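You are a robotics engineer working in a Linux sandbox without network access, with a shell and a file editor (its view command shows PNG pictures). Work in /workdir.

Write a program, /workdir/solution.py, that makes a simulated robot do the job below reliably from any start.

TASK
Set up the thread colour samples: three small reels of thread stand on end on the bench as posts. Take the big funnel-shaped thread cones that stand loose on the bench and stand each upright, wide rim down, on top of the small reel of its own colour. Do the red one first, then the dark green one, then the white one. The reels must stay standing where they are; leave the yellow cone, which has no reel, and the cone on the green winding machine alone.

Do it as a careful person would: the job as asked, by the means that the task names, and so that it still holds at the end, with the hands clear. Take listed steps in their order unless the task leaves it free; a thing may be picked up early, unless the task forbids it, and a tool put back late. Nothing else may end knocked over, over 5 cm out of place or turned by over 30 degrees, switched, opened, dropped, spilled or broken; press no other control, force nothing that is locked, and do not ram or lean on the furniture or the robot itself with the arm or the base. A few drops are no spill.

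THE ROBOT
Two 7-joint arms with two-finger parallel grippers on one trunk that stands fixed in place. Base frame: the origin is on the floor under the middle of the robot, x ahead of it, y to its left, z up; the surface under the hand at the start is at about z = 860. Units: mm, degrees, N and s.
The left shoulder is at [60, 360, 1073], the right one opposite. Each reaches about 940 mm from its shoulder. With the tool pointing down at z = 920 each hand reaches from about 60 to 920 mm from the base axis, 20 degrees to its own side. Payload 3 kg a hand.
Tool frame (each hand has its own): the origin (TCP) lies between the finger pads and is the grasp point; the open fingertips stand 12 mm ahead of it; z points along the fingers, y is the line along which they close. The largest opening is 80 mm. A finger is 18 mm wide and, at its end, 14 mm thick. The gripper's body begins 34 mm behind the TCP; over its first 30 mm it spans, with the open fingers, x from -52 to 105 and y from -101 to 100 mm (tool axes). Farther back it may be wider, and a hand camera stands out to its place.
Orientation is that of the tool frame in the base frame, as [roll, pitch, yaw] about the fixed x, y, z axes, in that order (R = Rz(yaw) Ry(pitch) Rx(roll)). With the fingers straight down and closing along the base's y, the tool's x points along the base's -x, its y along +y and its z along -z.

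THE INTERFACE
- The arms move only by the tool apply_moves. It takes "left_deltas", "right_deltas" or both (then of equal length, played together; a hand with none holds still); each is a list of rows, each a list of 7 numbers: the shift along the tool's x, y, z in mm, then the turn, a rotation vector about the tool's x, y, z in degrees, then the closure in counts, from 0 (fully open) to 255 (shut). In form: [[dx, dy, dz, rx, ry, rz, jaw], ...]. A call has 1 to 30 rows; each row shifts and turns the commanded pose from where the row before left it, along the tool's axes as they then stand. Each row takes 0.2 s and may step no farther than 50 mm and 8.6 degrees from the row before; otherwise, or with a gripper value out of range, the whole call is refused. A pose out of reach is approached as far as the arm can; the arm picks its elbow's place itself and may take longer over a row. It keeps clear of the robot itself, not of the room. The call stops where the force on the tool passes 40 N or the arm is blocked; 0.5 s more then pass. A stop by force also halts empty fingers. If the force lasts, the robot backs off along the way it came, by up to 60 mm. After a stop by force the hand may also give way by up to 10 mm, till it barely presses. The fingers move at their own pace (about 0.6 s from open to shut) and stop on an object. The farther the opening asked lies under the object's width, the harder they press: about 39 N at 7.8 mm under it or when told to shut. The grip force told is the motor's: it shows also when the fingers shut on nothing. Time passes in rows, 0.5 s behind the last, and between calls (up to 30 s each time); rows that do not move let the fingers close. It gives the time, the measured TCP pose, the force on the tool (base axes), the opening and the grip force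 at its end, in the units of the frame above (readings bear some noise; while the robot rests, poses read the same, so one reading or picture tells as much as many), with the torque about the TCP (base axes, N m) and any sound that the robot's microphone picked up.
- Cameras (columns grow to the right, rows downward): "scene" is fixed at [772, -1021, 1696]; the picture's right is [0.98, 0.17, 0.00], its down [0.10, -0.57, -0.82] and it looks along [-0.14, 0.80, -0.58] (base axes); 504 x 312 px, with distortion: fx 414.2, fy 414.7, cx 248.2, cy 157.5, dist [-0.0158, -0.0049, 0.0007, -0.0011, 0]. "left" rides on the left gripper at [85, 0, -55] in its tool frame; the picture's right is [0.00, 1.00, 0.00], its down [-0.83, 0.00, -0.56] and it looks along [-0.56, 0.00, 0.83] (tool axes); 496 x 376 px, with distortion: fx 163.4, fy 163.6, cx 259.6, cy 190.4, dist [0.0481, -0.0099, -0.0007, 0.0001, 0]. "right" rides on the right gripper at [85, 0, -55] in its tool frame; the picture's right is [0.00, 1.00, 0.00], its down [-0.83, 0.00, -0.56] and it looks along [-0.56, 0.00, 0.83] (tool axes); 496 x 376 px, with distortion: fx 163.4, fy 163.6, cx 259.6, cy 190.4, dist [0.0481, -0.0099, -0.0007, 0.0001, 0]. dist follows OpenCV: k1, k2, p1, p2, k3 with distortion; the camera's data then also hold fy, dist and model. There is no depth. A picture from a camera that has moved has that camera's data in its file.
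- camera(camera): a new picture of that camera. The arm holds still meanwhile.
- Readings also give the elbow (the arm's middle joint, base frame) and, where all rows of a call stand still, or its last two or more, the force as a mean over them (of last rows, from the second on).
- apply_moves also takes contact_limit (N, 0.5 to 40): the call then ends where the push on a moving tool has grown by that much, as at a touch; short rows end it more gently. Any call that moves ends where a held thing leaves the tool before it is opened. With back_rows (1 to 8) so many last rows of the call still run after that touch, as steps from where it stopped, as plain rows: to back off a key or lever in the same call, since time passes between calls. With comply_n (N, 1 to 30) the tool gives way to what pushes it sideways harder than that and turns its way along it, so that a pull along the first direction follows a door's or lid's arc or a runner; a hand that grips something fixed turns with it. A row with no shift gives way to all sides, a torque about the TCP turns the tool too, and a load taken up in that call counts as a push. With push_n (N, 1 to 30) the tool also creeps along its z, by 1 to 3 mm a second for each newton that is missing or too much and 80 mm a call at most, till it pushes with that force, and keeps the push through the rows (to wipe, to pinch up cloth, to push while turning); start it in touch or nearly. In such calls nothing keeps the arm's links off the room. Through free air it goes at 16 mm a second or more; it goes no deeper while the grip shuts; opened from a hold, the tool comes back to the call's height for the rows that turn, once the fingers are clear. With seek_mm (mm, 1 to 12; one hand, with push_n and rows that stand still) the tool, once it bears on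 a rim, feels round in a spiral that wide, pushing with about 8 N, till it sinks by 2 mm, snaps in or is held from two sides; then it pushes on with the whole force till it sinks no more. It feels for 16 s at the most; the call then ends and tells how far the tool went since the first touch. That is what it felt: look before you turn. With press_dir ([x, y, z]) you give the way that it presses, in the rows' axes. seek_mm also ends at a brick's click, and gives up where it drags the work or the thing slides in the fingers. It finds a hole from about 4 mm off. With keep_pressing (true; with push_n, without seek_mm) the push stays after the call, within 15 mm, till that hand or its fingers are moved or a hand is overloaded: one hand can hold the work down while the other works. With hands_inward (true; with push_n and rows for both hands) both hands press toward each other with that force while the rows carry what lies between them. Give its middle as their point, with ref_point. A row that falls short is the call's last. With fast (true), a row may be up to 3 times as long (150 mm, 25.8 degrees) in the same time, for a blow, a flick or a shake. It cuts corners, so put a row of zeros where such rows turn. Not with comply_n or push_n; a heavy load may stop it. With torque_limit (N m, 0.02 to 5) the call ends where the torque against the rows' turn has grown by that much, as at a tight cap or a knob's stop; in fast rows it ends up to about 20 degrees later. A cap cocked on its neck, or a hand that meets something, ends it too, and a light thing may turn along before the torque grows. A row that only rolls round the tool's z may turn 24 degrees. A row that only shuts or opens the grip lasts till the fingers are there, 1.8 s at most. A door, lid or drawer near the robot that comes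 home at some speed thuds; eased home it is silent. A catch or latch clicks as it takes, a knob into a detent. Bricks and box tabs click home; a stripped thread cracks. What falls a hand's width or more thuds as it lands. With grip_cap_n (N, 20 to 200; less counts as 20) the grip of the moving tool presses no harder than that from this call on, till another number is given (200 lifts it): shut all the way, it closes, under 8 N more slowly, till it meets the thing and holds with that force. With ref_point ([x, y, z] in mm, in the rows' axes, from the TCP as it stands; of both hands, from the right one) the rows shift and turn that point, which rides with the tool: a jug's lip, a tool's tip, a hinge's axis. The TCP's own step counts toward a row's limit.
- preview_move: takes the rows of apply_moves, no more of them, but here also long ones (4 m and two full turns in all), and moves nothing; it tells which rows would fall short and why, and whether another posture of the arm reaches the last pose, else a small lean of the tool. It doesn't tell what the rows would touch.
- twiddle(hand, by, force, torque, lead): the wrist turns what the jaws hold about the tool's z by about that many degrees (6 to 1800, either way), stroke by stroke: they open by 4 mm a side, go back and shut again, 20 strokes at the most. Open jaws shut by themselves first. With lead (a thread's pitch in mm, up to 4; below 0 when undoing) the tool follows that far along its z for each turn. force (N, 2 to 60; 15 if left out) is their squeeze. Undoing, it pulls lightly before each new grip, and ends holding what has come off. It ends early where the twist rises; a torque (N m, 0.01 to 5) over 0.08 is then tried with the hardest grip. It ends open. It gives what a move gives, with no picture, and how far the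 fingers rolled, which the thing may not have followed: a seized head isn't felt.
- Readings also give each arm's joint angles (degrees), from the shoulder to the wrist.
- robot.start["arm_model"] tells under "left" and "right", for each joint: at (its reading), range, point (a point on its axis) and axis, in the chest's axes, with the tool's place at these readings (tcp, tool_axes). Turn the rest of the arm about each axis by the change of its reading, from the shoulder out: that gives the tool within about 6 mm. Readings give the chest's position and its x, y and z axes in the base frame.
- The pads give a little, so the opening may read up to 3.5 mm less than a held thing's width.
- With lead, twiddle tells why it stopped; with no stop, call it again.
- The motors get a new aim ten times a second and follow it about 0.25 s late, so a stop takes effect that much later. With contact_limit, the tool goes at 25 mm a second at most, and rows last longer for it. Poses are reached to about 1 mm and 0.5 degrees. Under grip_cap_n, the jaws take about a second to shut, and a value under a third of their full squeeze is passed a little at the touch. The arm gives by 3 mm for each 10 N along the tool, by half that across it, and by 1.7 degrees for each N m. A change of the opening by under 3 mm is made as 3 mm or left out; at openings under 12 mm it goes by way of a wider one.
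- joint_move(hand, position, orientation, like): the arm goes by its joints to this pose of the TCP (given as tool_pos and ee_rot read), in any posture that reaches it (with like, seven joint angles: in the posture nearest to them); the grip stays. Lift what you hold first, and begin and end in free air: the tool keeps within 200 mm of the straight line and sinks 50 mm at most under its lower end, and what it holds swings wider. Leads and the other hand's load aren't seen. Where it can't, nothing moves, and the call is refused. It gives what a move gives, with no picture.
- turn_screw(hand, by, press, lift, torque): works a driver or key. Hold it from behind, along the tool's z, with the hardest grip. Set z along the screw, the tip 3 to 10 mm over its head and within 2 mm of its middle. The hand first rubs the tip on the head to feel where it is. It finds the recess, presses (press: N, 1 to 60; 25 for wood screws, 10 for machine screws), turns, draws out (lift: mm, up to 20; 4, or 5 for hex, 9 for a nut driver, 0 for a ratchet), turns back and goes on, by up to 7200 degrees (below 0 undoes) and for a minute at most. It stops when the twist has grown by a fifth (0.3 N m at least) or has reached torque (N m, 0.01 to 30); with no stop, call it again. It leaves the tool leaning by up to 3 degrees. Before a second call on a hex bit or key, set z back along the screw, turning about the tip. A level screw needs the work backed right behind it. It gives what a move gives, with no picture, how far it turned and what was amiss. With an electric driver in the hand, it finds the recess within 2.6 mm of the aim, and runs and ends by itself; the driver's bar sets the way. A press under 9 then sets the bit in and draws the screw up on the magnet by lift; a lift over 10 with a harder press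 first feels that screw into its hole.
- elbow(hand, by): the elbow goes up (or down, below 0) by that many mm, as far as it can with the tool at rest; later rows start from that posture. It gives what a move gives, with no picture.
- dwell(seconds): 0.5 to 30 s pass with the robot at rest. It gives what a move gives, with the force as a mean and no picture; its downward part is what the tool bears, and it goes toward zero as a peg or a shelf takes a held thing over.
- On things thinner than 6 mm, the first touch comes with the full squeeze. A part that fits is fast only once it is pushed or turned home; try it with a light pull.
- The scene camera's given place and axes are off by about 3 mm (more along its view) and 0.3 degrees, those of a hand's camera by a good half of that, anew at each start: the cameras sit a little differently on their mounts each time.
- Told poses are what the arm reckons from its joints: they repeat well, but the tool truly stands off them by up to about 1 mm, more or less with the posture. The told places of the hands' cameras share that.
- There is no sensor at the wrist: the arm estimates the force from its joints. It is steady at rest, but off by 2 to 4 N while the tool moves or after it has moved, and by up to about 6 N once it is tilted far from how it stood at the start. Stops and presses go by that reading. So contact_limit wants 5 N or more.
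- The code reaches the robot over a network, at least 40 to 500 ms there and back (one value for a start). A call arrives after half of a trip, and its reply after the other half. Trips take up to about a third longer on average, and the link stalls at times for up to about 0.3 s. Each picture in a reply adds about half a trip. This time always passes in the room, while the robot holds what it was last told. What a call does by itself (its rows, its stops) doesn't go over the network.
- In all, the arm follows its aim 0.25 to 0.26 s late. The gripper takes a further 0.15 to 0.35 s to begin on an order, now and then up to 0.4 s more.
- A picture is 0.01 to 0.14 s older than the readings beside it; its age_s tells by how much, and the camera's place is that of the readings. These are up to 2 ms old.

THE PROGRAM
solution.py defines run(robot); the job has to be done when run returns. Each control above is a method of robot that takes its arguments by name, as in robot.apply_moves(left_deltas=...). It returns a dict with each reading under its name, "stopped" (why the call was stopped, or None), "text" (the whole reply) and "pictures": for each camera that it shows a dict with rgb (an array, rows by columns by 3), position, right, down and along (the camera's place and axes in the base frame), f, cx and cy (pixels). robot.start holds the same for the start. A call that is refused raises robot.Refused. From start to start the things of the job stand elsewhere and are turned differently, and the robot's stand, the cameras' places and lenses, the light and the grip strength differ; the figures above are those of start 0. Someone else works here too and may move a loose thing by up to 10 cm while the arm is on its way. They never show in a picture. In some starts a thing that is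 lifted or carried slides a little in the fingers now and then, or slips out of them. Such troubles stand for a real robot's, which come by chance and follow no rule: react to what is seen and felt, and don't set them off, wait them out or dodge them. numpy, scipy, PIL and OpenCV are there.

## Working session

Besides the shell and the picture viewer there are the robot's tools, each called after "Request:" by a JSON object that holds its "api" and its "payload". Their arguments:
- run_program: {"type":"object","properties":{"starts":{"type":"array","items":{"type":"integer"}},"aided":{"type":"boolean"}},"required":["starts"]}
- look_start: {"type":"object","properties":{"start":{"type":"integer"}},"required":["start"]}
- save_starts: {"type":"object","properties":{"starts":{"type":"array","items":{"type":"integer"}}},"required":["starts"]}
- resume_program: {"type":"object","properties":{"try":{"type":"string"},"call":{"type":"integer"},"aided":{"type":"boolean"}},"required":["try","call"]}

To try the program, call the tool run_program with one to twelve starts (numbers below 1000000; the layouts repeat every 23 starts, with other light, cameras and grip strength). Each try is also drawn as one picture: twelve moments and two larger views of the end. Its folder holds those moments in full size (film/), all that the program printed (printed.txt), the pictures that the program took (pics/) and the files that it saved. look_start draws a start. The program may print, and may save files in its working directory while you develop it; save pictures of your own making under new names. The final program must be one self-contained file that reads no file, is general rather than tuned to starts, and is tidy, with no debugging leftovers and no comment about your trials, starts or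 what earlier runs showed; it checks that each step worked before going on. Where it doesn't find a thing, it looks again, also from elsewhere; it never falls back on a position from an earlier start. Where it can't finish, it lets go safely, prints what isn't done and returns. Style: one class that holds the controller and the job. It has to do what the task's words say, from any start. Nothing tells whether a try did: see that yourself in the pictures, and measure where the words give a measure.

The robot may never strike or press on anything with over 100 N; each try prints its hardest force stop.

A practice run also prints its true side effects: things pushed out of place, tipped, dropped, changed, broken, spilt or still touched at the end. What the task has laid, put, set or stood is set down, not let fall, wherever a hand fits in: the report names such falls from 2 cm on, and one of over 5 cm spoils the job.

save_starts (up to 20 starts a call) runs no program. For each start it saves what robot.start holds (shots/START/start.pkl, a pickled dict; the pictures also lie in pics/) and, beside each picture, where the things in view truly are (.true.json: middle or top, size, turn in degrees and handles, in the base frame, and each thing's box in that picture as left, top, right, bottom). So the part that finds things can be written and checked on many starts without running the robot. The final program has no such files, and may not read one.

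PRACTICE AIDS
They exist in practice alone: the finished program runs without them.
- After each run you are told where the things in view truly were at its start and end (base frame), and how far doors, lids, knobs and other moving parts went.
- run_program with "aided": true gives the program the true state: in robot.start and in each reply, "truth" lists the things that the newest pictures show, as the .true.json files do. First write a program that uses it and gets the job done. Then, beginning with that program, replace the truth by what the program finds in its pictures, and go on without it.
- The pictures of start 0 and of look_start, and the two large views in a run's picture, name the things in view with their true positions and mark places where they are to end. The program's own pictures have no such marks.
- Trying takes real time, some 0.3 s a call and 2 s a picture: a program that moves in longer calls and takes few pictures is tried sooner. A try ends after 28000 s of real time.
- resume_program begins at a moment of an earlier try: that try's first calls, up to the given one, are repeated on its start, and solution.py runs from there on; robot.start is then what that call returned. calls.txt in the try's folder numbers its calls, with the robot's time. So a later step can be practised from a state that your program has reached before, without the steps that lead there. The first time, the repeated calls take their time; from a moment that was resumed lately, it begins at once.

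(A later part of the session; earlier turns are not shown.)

```bash
cd /workdir; ls; cat mk.sh; wc -l src/*; cat src/p0_head.py src/p1_geom.py src/p2_arm.py
```

```text
__pycache__
an0.py
an1.py
an2.py
an3.py
an4.py
an5.py
an6.py
cal.py
core.py
ev0.py
ev1.py
ev2.py
fe0.py
kin0.py
mk.sh
mkset.py
mont.py
pics
res.pkl
rp.py
runs
set1.pkl
sh2.py
shots
solution.py
src
start0
v
#!/bin/bash
cd /workdir
cat src/p0_head.py src/p1_geom.py src/p2_arm.py src/p3_see.py src/p4_job.py > core.py
if [ "$1" = final ]; then cp core.py solution.py; else cat core.py src/dev.py ${2:+src/$2} > solution.py; fi
python3 -m py_compile solution.py
   62 src/dev.py
   63 src/kin.py
   52 src/p0_head.py
   67 src/p1_geom.py
  142 src/p2_arm.py
  306 src/p3_see.py
  573 src/p4_job.py
 1265 total
"""Stand the red, dark green and white thread cones on the reels of their own colour.

Cones and reels are found by fitting their known shapes to the pictures. Grasps and paths are
chosen with a model of the arms, and every step is checked by sight, grip width or force.
Units: mm, degrees (radians in rotation vectors), N.
"""
from types import SimpleNamespace as Record

import cv2
import numpy as np
from scipy.spatial.distance import cdist
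from scipy.spatial.transform import Rotation

ORDER = ("red", "green", "white")
SIDE = {"left": 1, "right": -1}
UP = np.array([0.0, 0.0, 1.0])

# The room: the bench's height, the stretch of it that is searched, the wall and its cupboard.
BENCH = 860.0
AREA_X, AREA_Y = (470, 1160), (-480, 420)
WORK_AREA = ((540, -230), (900, 170))  # corners of the stretch where a cone may be put down
WALL_X = 1120.0
CUPBOARD_X, CUPBOARD_Z = 870.0, 1380.0

# Rings (height, radius) of the three convex parts of each shape; the middle one is the thread.
SHAPES = {
    "cone": (((0, 33), (2, 33), (6, 31)), ((6, 31), (97, 20.5), (106, 12)), ((106, 11), (114, 11))),
    "reel": (((0, 20), (4.5, 20)), ((4.5, 17), (56, 17)), ((56, 20), (60, 20))),
}
CONE_HEIGHT, REEL_HEIGHT = 114.0, 60.0
TAPER = 0.285  # by how much a cone gets narrower with each mm of height
LYING_SLOPE = np.radians(7.8)  # of a fallen cone's axis, which rests on rim and shoulder
LYING_FOOT = 32.0  # height of the middle of a fallen cone's foot
BLEED = 0.7  # pixels by which a colour may reach over its border

# Grasps: the fingers' lean against the cone's axis, their height on it, how far they stay short
# of it, and the hand's roll. The first are for standing cones; fallen ones may need the others.
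GRASPS = np.array([(tilt, 88, 0, 0) for tilt in (0, 12, 20, 27, 33, 39, 45, 50, 55, 60)]
                  + [(tilt, height, 3, roll) for roll in (0, 180) for tilt, height in
                     ((52, 88), (62, 88), (72, 88), (85, 88), (100, 88), (115, 92), (85, 64), (98, 64))]
                  + [(90, 42, 6, roll) for roll in (0, 180)], float)
PLAIN_GRASPS = 10
HEADINGS = np.array([0] + [sign * angle for angle in (6, 12, 20, 30, 40, 52, 65, 80, 95, 110, 130, 150, 170)
                           for sign in (1, -1)])
OPEN, SHUT = 0, 255
CAMERAS = ("left", "right", "scene")

# Poses of the left hand (place, heading, tilt); those of the right hand are their mirror images.
PARK = ((560, 400, 1200), -45, 15)
LOOKOUTS = (((600, 165, 1170), -15, 10), ((730, 170, 1150), -25, 5), ((540, 190, 1130), -40, 15),
            ((700, 300, 1170), -70, 15), ((640, 330, 1220), 0, 0))


# ---------------------------------------------------------------------------------- geometry

def length(vectors):
    return np.linalg.norm(vectors, axis=-1)


def unit(vectors):
    return vectors / np.maximum(length(vectors), 1e-9)[..., None]


def turn(rotvec):
    """Rotation matrices of rotation vectors, in any batch shape."""
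    rotvec = np.asarray(rotvec, float)
    return Rotation.from_rotvec(rotvec.reshape(-1, 3)).as_matrix().reshape(*rotvec.shape, 3)


def turn_between(first, second):
    """Rotation vectors, in base axes, that take the frames `first` to the frames `second`."""
    change = second @ np.swapaxes(first, -1, -2)
    return Rotation.from_matrix(change.reshape(-1, 3, 3)).as_rotvec().reshape(change.shape[:-1])


def tipping(axis, target):
    """The smallest rotation that takes the direction `axis` to the direction `target`."""
    normal = np.cross(axis, target)
    return turn(unit(normal) * np.arctan2(length(normal), axis @ target))


def heading_of(direction):
    return np.degrees(np.arctan2(direction[..., 1], direction[..., 0]))


def tool_frame(heading, tilt):
    """Tool axes with the fingers leaning by `tilt` from straight down toward `heading`."""
    yaw = turn(np.multiply.outer(np.radians(heading), UP))
    pitch = turn(np.multiply.outer(np.radians(tilt), [0, -1, 0]))
    return yaw @ pitch @ np.diag([-1.0, 1.0, -1.0])


def thing(kind, colour, base, axis=UP):
    """A cone or a reel: the middle of its foot, the way to its top, and its place's covariance."""
    return Record(kind=kind, colour=colour, base=np.array(base, float), axis=np.array(axis, float),
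                  spread=9 * np.eye(2))


def moved(body, base, axis=UP):
    return thing(body.kind, body.colour, base, axis)


def middle(body):
    return body.base + body.axis * SHAPES[body.kind][2][-1][0] / 2


def upright(body):
    return body.axis[2] > np.cos(np.radians(25))


def lying_axes(headings):
    """Axes of fallen cones whose tops point toward these headings."""
    slanted = np.array([np.cos(LYING_SLOPE), 0, -np.sin(LYING_SLOPE)])
    return turn(np.outer(np.radians(headings), UP)) @ slanted


def thread_radius(kind, height):
    return np.interp(height, *np.transpose(SHAPES[kind][1]))


# --------------------------------------------------------------------------------- arm model

def load_arm(start, hand):
    """An arm's joints in the base frame."""
    model = {name: np.array(values, float) for name, values in start["arm_model"][hand].items()}
    chest, axes = np.array(start["chest position"]), np.array(start["chest axes"])
    return Record(side=SIDE[hand], at=model["at"], low=model["range"][:, 0], high=model["range"][:, 1],
                  points=chest + model["point"] @ axes, axes=unit(model["axis"] @ axes),
                  tcp=chest + model["tcp"] @ axes,
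                  frame=Rotation.from_matrix((model["tool_axes"] @ axes).T).as_matrix())


def forward(arm, angles):
    """Tool places and frames, joint points and joint axes for a batch of joint angles."""
    rotation, shift = np.tile(np.eye(3), (len(angles), 1, 1)), np.zeros((len(angles), 3))
    steps = turn(np.radians(angles - arm.at)[..., None] * arm.axes)
    points, axes = [], []
    for joint, (point, axis) in enumerate(zip(arm.points, arm.axes)):
        points.append(rotation @ point + shift)
        axes.append(rotation @ axis)
        rotation = rotation @ steps[:, joint]
        shift = points[-1] - rotation @ point
    return rotation @ arm.tcp + shift, rotation @ arm.frame, np.stack(points, 1), np.stack(axes, 1)


def follow(arm, angles, places, frames, rounds):
    """Joint angles that reach the poses with the least joint motion, as the arm itself does."""
    for _ in range(rounds):
        tcp, frame, points, axes = forward(arm, angles)
        error = np.hstack([(places - tcp) / 300, turn_between(frame, frames)])
        slopes = np.concatenate([np.cross(axes, tcp[:, None] - points) / 300, axes], 2)
        gram = np.swapaxes(slopes, 1, 2) @ slopes + 1e-3 * np.eye(6)
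        step = np.degrees(slopes @ np.linalg.solve(gram, error[..., None]))[..., 0]
        angles = angles + step / np.maximum(1, np.abs(step).max(axis=1, keepdims=True) / 20)
    return angles


def postures(arm, places, frames):
    """Elbow-up joint angles for poses, with the hand rolled the way that its last joint allows."""
    def wrapped(roll):
        centre = (arm.low[6] + arm.high[6]) / 2
        return (roll - centre + 180) % 360 - 180 + centre

    reach = places - arm.points[0]
    angles = np.tile([0.0, 25, 0, 85, 0, 50, 0], (len(places), 1))
    angles[:, 0] = np.degrees(np.arctan2(reach[:, 1], reach[:, 0])) * arm.axes[0, 2]
    _, frame, _, axes = forward(arm, angles)
    angles[:, 6] = np.degrees((turn_between(frame, frames) * axes[:, 6]).sum(axis=1))
    angles = follow(arm, angles, places, frames, 16)
    angles[:, 6] = wrapped(angles[:, 6])
    return angles


def hand_balls(opening):
    """Balls (x, y, z, radius) that make up the fingers, the gripper, its camera and the wrist."""
    balls = [(0, side * (opening / 2 + y), z, radius) for side in (-1, 1)
             for y, z, radius in ((7, 3, 11), (9, -11, 12), (13, -25, 15))]
    balls += [(0, y, -53, 22) for y in range(-80, 81, 20)] + [(0, y, -78, 33) for y in range(-70, 71, 35)]
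    balls += [(-41, 0, -48, 19), (-41, 0, -68, 19), (97, 0, -67, 20), (75, 0, -76, 12), (55, 0, -85, 12)]
    balls += [(0, -62, -120, 36), (0, 62, -120, 36), (0, 0, -130, 48), (0, 0, -180, 52), (0, 0, -240, 55)]
    return np.array(balls, float)


def grasp_pose(cone, grasp, heading):
    """Tool places and frames for grasps on a cone, at headings round its axis."""
    tilt, height, short, roll = np.moveaxis(grasp, -1, 0)
    rolling = turn(np.multiply.outer(np.radians(roll), UP))
    frame = tipping(UP, cone.axis) @ tool_frame(heading, tilt) @ rolling
    return cone.base + height[..., None] * cone.axis - short[..., None] * frame[..., 2], frame


def headroom(places, frames):
    """How far the open hand has to rise to clear the cone between its fingers, and any beside it."""
    balls = hand_balls(80)
    lowest = places[..., 2] + (frames[..., 2, :] @ balls[:, :3].T - balls[:, 3]).min(axis=-1)
    return np.maximum(58, BENCH + CONE_HEIGHT + 12 - lowest)


def cone_balls(cone):
    angles = np.arange(8) * np.pi / 4
    rim = np.column_stack([23 * np.cos(angles), 23 * np.sin(angles), np.full((8, 2), 10.0)])
    balls = np.vstack([rim, [(0, 0, 30, 30), (0, 0, 60, 26), (0, 0, 92, 22)]])
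    return np.column_stack([cone.base + balls[:, :3] @ tipping(UP, cone.axis).T, balls[:, 3]])


def robot_balls(arm, angles, tool_balls):
    """Balls for the whole arm and what rides with its tool, for a batch of joint angles."""
    tcp, frame, points, axes = forward(arm, angles)
    shoulder, elbow, wrist = points[:, 0], points[:, 3], points[:, 5]
    back, inward = arm.side * axes[:, 4], -arm.side * axes[:, 5]
    links = [(wrist + behind * back + aside * inward, radius) for behind, aside, radius in
             ((0, 0, 56), (0, 75, 52), (70, 85, 42), (140, 65, 42), (200, 25, 52), (260, 0, 60), (330, 0, 62))]
    links += [((wrist + points[:, 6]) / 2, 55), (elbow + 50 * axes[:, 3], 65), (elbow - 50 * axes[:, 3], 65)]
    links += [(shoulder + share * (points[:, 2] - shoulder), 80) for share in (0, 0.3, 0.6, 0.85)]
    centres = np.concatenate([tcp[:, None] + tool_balls[:, :3] @ np.swapaxes(frame, 1, 2),
                              np.stack([centre for centre, _ in links], 1)], 1)
    radii = np.r_[tool_balls[:, 3], [radius for _, radius in links]]
    return np.dstack([centres, np.broadcast_to(radii, centres.shape[:2])])


def corner_gap(first, second):
    """Distance from a convex corner, given the distances beyond each of its two faces."""
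    return np.where(np.minimum(first, second) > 0, np.hypot(first, second), np.maximum(first, second))


def gaps(balls, body):
    """Free distance from each ball to a thing; an upright thing counts as reaching to the bench."""
    offsets = balls[..., :3] - body.base
    height = offsets @ body.axis
    top, radii = (CONE_HEIGHT, (33, 18)) if body.kind == "cone" else (REEL_HEIGHT, (20, 20))
    aside = length(offsets - height[..., None] * body.axis) - np.interp(height, (0, top), radii)
    beyond = height - top if upright(body) else np.maximum(height - top, -height)
    return corner_gap(aside, beyond) - balls[..., 3]


def clearance(balls, things, other_arm):
    """The least free distance of each set of balls. The bench's, well known, counts threefold."""
    x, z, radius = balls[..., 0], balls[..., 2], balls[..., 3]
    free = np.minimum(3 * (z - radius - BENCH), corner_gap(CUPBOARD_X - x, CUPBOARD_Z - z) - radius)
    for body in things:
        free = np.minimum(free, gaps(balls, body))
    if len(other_arm):
        apart = (cdist(balls[..., :3].reshape(-1, 3), other_arm[:, :3]) - other_arm[:, 3]).min(axis=1)
        free = np.minimum(free, apart.reshape(free.shape) - radius - 25)
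    return free.min(axis=-1)


def strain(arm, angles, places, frames):
    """How awkward each posture is; infinite where it misses its pose or leaves a joint's range."""
    tcp, frame, _, _ = forward(arm, angles)
    spare = np.minimum(angles - arm.low, arm.high - angles).min(axis=1)
    cost = (np.maximum(0, 52 - angles[:, 3]) / 10) ** 2 + (np.maximum(0, 20 - spare) / 8) ** 2
    cost += (angles[:, 4] / 70) ** 2 + (angles[:, 2] / 70) ** 2
    good = (length(tcp - places) < 2) & (length(turn_between(frame, frames)) < 0.02)
    return np.where(good & (spare > 4) & (angles[:, 3] > 31), cost, np.inf)


def crowding(free, least=6):
    """The cost of coming so near to things; infinite under the least clearance."""
    return np.where(free > least, (np.maximum(0, 36 - free) / 9) ** 2, np.inf)
```

```bash
cd /workdir; cat src/p3_see.py
```

```text
# ------------------------------------------------------------------------------------ vision

def ramp(values, zero, one):
    return np.clip((values - zero) / (one - zero), 0, 1)


def pixel_rays(picture):
    """Unit rays through all pixels, in the camera's axes."""
    rows, columns = picture["rgb"].shape[:2]
    pixels = np.mgrid[:columns, :rows].T.reshape(-1, 1, 2).astype(np.float32)
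    lens = np.array([[picture["f"], 0, picture["cx"]], [0, picture["fy"], picture["cy"]], [0, 0, 1]])
    flat = cv2.undistortPoints(pixels + 0.5, lens, np.array(picture["dist"], float))
    return unit(np.dstack([flat.reshape(rows, columns, 2), np.ones((rows, columns))]))


def colour_maps(rgb, on_bench):
    """How much each pixel looks like each thread and like wood, judged against the bench."""
    red, green, blue = np.moveaxis(np.log(cv2.GaussianBlur(rgb, (0, 0), 0.7) + 6), 2, 0)
    features = np.dstack([red - green, blue - green, green])
    bench = features[on_bench][::5]
    warmth = bench[:, 0] - bench[:, 1]
    wooden = (warmth > 0.3) & (warmth < 0.85) & (bench[:, 2] > 3.8)
    reference = np.median(bench[wooden] if wooden.sum() > 100 else bench, axis=0)
    redness, blueness, light = np.moveaxis(features - reference, 2, 0)
    paleness = blueness - 0.2 * np.maximum(light, -1)
    neutral = ramp(np.abs(redness + 0.07), 0.3, 0.2) * ramp(light, -1.4, -1.0)
    return {
        "red": ramp(redness, 0.3, 0.6),
        "green": ramp(-2 * redness - 0.5 * light, 0.5, 0.9) * ramp(blueness + 0.08 * light, 0.14, 0.04),
        "white": ramp(paleness, 0.06, 0.16) * ramp(paleness, 0.45, 0.35) * neutral,
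        "yellow": ramp(paleness, -0.14, -0.28) * ramp(np.abs(redness - 0.14), 0.2, 0.12),
        "wood": ramp(np.abs(paleness), 0.14, 0.08) * neutral,
    }


def make_view(picture, rays, robot_balls, fixed):
    """A picture with its camera, its colour maps and the pixels that the robot itself covers."""
    origin = np.array(picture["position"], float)
    axes = np.array([picture["right"], picture["down"], picture["along"]], float)
    rays = rays @ axes
    offsets, radii = robot_balls[:, :3] - origin, robot_balls[:, 3]
    outside = length(offsets) > radii + 5
    limits = np.sqrt(1 - (radii[outside] / length(offsets[outside])) ** 2)
    covered = (rays[::2, ::2] @ unit(offsets[outside]).T > limits).any(axis=2)
    covered = cv2.resize(covered.astype(np.uint8), rays.shape[1::-1]) > 0
    floor = origin + rays * ((BENCH - origin[2]) / np.minimum(rays[..., 2], -1e-3))[..., None]
    x, y = floor[..., 0], floor[..., 1]
    on_bench = (x > AREA_X[0] + 70) & (x < WALL_X) & (np.abs(y) < 600) & ~covered
    if on_bench.sum() < 2000:
        return None
    rgb = picture["rgb"].astype(np.float32)
    return Record(origin=origin, axes=axes, rgb=rgb, maps=colour_maps(rgb, on_bench),
                  covered=covered, wall=x > WALL_X, dist=picture["dist"],
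                  focal=np.array([picture["f"], picture["fy"]]),
                  centre=np.array([picture["cx"], picture["cy"]]) - 0.5,
                  mount_error=(3.5, 0.006) if fixed else (1.8, 0.0035))


def project(view, points):
    x, y, depth = np.moveaxis((points - view.origin) @ view.axes.T, -1, 0)
    x, y = x / np.maximum(depth, 5), y / np.maximum(depth, 5)
    k1, k2, p1, p2, k3 = view.dist
    square = np.minimum(x * x + y * y, 4.5)
    gain = 1 + square * (k1 + square * (k2 + square * k3)) + 2 * np.clip(p1 * y + p2 * x, -0.1, 0.1)
    bent = np.stack([x * gain + p2 * square, y * gain + p1 * square], -1)
    return np.clip(bent * view.focal + view.centre, -4000, 4000)


def sample(image, pixels, outside=0):
    """An image's values at a table (rows, columns, 2) of pixel places."""
    return cv2.remap(image, pixels.astype(np.float32), None, cv2.INTER_LINEAR, borderValue=outside)


def outlines(view, body, shift=0, whole=True):
    """The convex outlines of a thing's parts, the farthest first.

    Of a thing that reaches behind the camera there are rough ones, or none if `whole` is asked.
    """
    angles = np.linspace(0, 2 * np.pi, 24, endpoint=False)
    circle = np.column_stack([np.cos(angles), np.sin(angles)]) @ tipping(UP, body.axis).T[:2]
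    eye_height = (view.origin - body.base) @ body.axis
    parts = []
    for index, rings in enumerate(SHAPES[body.kind]):
        points = np.vstack([body.base + height * body.axis + radius * circle for height, radius in rings])
        ahead = (points - view.origin) @ view.axes[2] > 15
        if whole and not ahead.all():
            return []
        if not ahead.any():
            continue
        pixels = (project(view, points) + shift).astype(np.float32)
        hull = cv2.convexHull(pixels, returnPoints=False)[:, 0]
        parts.append(Record(points=points[hull], pixels=pixels[hull],
                            coloured=index == 1 or (body.kind, body.colour) == ("cone", "white"),
                            gap=max(rings[0][0] - eye_height, eye_height - rings[-1][0])))
    return sorted(parts, key=lambda part: -part.gap)


def paint(view, parts):
    """Label picture: 0 beside the thing, 1 on its plain parts, 2 on those of its colour."""
    labels = np.zeros(view.covered.shape, np.uint8)
    for part in parts:
        corners = np.round(part.pixels * 16).astype(np.int32)
        cv2.fillConvexPoly(labels, corners, 1 + part.coloured, shift=4)
    return labels


def masks(view, colour, others):
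    """Pixels that say nothing about a thing of this colour, and those that other things cover."""
    blind = view.covered | view.wall if colour == "white" else view.covered.copy()
    screens = []
    for other in others:
        shape = cv2.dilate(paint(view, outlines(view, other, whole=False)), np.ones((5, 5))) > 0
        if other.colour == colour or (colour, other.kind) == ("white", "cone"):
            blind |= shape
        else:
            screens.append((length(middle(other) - view.origin), shape))
    return blind, screens


def blind_pixels(view, mask, body):
    blind, screens = mask
    distance = length(middle(body) - view.origin)
    return np.logical_or.reduce([blind] + [shape for near, shape in screens if near < distance])


def contains(part, pixels):
    sides = np.roll(part.pixels, -1, 0) - part.pixels
    offsets = pixels[:, None] - part.pixels
    return (sides[:, 0] * offsets[..., 1] - sides[:, 1] * offsets[..., 0] > 0).all(axis=1)


def colour_border(parts):
    """Points on the visible border of a thing's colour, with normals that lead out of the colour."""
    points, normals = [], []
    for index, part in enumerate(parts):
        sides = np.roll(part.pixels, -1, 0) - part.pixels
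        run = np.r_[0, np.cumsum(length(sides))]
        marks = np.linspace(0, run[-1], int(np.clip(run[-1] / 2, 12, 80)), endpoint=False)
        side = np.clip(np.searchsorted(run, marks, "right") - 1, 0, len(sides) - 1)
        share = ((marks - run[side]) / np.maximum(length(sides[side]), 1e-6))[:, None]
        pixels = part.pixels[side] + share * sides[side]
        behind = np.zeros(len(marks), bool)
        for farther in parts[:index]:
            behind[contains(farther, pixels)] = farther.coloured
        keep = behind != part.coloured
        for nearer in parts[index + 1:]:
            keep &= ~contains(nearer, pixels)
        spots = part.points[side] * (1 - share) + np.roll(part.points, -1, 0)[side] * share
        points.append(spots[keep])
        normals.append(unit(sides[side][keep, ::-1] * [1, -1]) * (1 if part.coloured else -1))
    return np.vstack(points), np.vstack(normals)


def find_edges(view, colour, blind, pixels, normals, span):
    """How far along each normal the colour ends, within `span` pixels, and how clearly."""
    steps = np.arange(-span - 3, span + 4)
    line = pixels[:, None] + steps[:, None] * normals[:, None]
    values, unknown = sample(view.maps[colour], line), sample(blind.astype(np.float32), line, 1)
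    fall = cv2.filter2D(values, -1, np.array([[1, 1, 1, 0, -1, -1, -1]]) / 3)
    fall[cv2.blur(unknown, (5, 1)) > 0.01] = 0
    best = 3 + np.argmax((fall * (1 - 0.4 * np.abs(steps) / span))[:, 3:-3], axis=1)
    fine = np.linspace(-2.5, 2.5, 11)
    shades = sample(view.rgb, pixels[:, None] + (steps[best, None] + fine)[..., None] * normals[:, None])
    contrast = shades[:, :1] - shades[:, -1:]
    share = ((shades - shades[:, -1:]) * contrast).sum(2) / ((contrast ** 2).sum(2) + 1)
    offsets = steps[best] - 2.75 + 0.5 * np.clip(share, 0, 1).sum(axis=1)
    return offsets, ramp(fall[np.arange(len(best)), best], 0.25, 0.6)


def fit(body, views, view_masks, freedoms, pivot):
    """Move a thing till its outline meets the pictures' edges; return it, rated, with its spread.

    Each freedom is a twist (shift, turn about `pivot`) of the size by which the guess may be off.
    Each picture may also slide as a whole by as much as its camera's mounting may be off, and its
    colours may bleed over their borders.
    """
    freedoms = np.array(freedoms, float)
    count = len(freedoms)
    blinds = [blind_pixels(view, mask, body) for view, mask in zip(views, view_masks)]
    distances = [length(middle(body) - view.origin) for view in views]
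    plays = [[view.focal[0] * np.hypot(view.mount_error[0] / distance, view.mount_error[1])] * 2 + [BLEED]
             for view, distance in zip(views, distances)]
    state = np.zeros(count + 3 * len(views))
    seed, flaws = body, np.zeros((len(views), 3))
    for tolerance in (12, 8, 5, 3, 3):
        matrix, pull = np.eye(len(state)), -state
        for index, view in enumerate(views):
            parts = outlines(view, body)
            points, normals = colour_border(parts) if parts else ((), ())
            if len(points) < 6:
                continue
            span = int(np.clip(tolerance * view.focal[0] / distances[index] + 2, 3, 22))
            pixels = project(view, points)
            expected = pixels + flaws[index, :2] + flaws[index, 2] * normals
            offsets, trust = find_edges(view, body.colour, blinds[index], expected, normals, span)
            motions = freedoms[:, None, :3] + np.cross(freedoms[:, None, 3:], points - pivot)
            slopes = np.zeros((len(points), len(state)))
            slopes[:, :count] = 100 * ((project(view, points + motions / 100) - pixels) * normals).sum(2).T
            slopes[:, count + 3 * index:][:, :3] = plays[index] * np.insert(normals, 2, 1, axis=1)
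            weights = 0.5 * trust / (1 + (2.5 * offsets / span) ** 2) ** 2
            matrix += slopes.T @ (weights[:, None] * slopes)
            pull = pull + slopes.T @ (weights * offsets)
        state = state + np.linalg.solve(matrix, pull)
        twist = state[:count] @ freedoms
        rotation = turn(twist[3:])
        body = moved(seed, pivot + rotation @ (seed.base - pivot) + twist[:3], rotation @ seed.axis)
        flaws = state[count:].reshape(-1, 3) * plays
    body.spread = freedoms[:, :2].T @ np.linalg.inv(matrix)[:count, :count] @ freedoms[:, :2]
    body.rating, body.support = rate(body, views, blinds, flaws[:, :2])
    body.rating -= 0.1 * max(0, length(state[count:].reshape(-1, 3)).max() - 3)
    return body


def fuse(known, seen):
    """Weigh a new sighting against what was known, unless it shows that the thing has moved."""
    prior = known.spread + 0.5 * np.eye(2)
    change = (middle(seen) - middle(known))[:2]
    weight = np.linalg.inv(prior + seen.spread)
    if change @ weight @ change > 25:
        return seen
    gain = prior @ weight
    body = moved(known, known.base, unit(known.axis + (seen.axis - known.axis) * np.trace(gain) / 2))
    body.base += middle(known) - middle(body) + np.r_[gain @ change, 0]
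    body.spread = prior - gain @ prior
    return body


def rate(body, views, blinds, slides):
    """How well the colour fills the thing's outline and stops there, and in how many full views."""
    scores, weights = [0.0], [1e-6]
    for view, blind, slide in zip(views, blinds, slides):
        parts = outlines(view, body, slide)
        labels = paint(view, parts)
        inside = (labels == 2).astype(np.uint8)
        core = (cv2.erode(inside, np.ones((3, 3))) > 0) & ~blind
        ring = (cv2.dilate(inside, np.ones((9, 9))) > cv2.dilate(inside, np.ones((3, 3)))) & ~blind
        if core.sum() < 12 or ring.sum() < 25:
            continue
        whole = max(cv2.contourArea(part.pixels) for part in parts)
        values = view.maps[body.colour]
        scores.append(values[core].mean() - values[ring].mean())
        flange = (cv2.erode((labels == 1).astype(np.uint8), np.ones((5, 5))) > 0) & ~blind
        if body.kind == "reel" and flange.sum() > 8:
            scores[-1] -= 0.4 * (1 - view.maps["wood"][flange].mean())
        weights.append(min(1, 1.5 * ((inside > 0) & ~blind).sum() / whole) * min(1, core.sum() / 120))
    return np.average(scores, weights=weights), sum(weights)


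def rough_scores(kind, colour, bases, axes, views, view_masks):
    """A quick score for many poses: the colour on the near side, less that just beside it."""
    heights = np.array([15, 40, 65, 90] if kind == "cone" else [10, 22, 34])
    radii = thread_radius(kind, heights)[:, None]
    spine = bases[:, None] + heights[:, None] * axes[:, None]
    total = np.zeros(len(bases))
    for view, (blind, _) in zip(views, view_masks):
        values = view.maps[colour] * ~blind
        across = unit(np.cross(axes, view.origin - bases))[:, None]
        toward = np.cross(across, axes[:, None])
        inner = [spine + radii * (a * across + t * toward) for a, t in ((-0.7, 0.7), (0, 1), (0.7, 0.7))]
        outer = [spine + (radii + 8) * across, spine - (radii + 8) * across,
                 bases[:, None] + (radii[0] + 12) * toward]
        beside = sample(values, project(view, np.hstack(outer)))
        total += sample(values, project(view, np.hstack(inner))).mean(axis=1)
        total -= 0.7 * (beside.mean(axis=1) + beside.max(axis=1) / 2)
    return total


def resting_freedoms(body):
    slides = [(20, 0, 0, 0, 0, 0), (0, 20, 0, 0, 0, 0)]
    return slides if upright(body) else slides + [(0, 0, 0, 0, 0, 0.3)]


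def refit(body, views, view_masks):
    return fit(body, views, view_masks, resting_freedoms(body), middle(body))


def search(kind, colour, views, view_masks, lying=False):
    """The best fit of a thing that stands, or lies, anywhere on the bench; None if there is none."""
    step = 10 if kind == "cone" else 5
    spots = np.mgrid[AREA_X[0]:AREA_X[1]:step, AREA_Y[0]:AREA_Y[1]:step].reshape(2, -1).T
    spots = np.column_stack([spots, np.full(len(spots), BENCH + 26)])
    hits = sum(sample(view.maps[colour] * ~blind, project(view, spots[:, None]))[:, 0]
               for view, (blind, _) in zip(views, view_masks))
    spots = spots[np.argsort(-hits)[:min(1200 if lying else 6000, (hits > 0.3).sum())]]
    if not len(spots):
        return None
    if lying:
        axes = np.tile(lying_axes(np.arange(0, 360, 15)), (len(spots), 1))
        bases = np.repeat(spots, 24, axis=0) - 50 * axes
        bases[:, 2] = BENCH + LYING_FOOT
    else:
        axes, bases = np.tile(UP, (len(spots), 1)), spots - 26 * UP
    scores = rough_scores(kind, colour, bases, axes, views, view_masks)
    fits = []
    while len(fits) < 10 and scores.max() > 0.2:
        best = scores.argmax()
        fits.append(refit(thing(kind, colour, bases[best], axes[best]), views, view_masks))
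        scores[length(bases - bases[best]) < 4 * step] = 0
    return max(fits, key=merit, default=None)


def merit(body):
    """A fit's rating, lowered where little of the thing was seen."""
    return body.rating * body.support / (body.support + 0.3)
```

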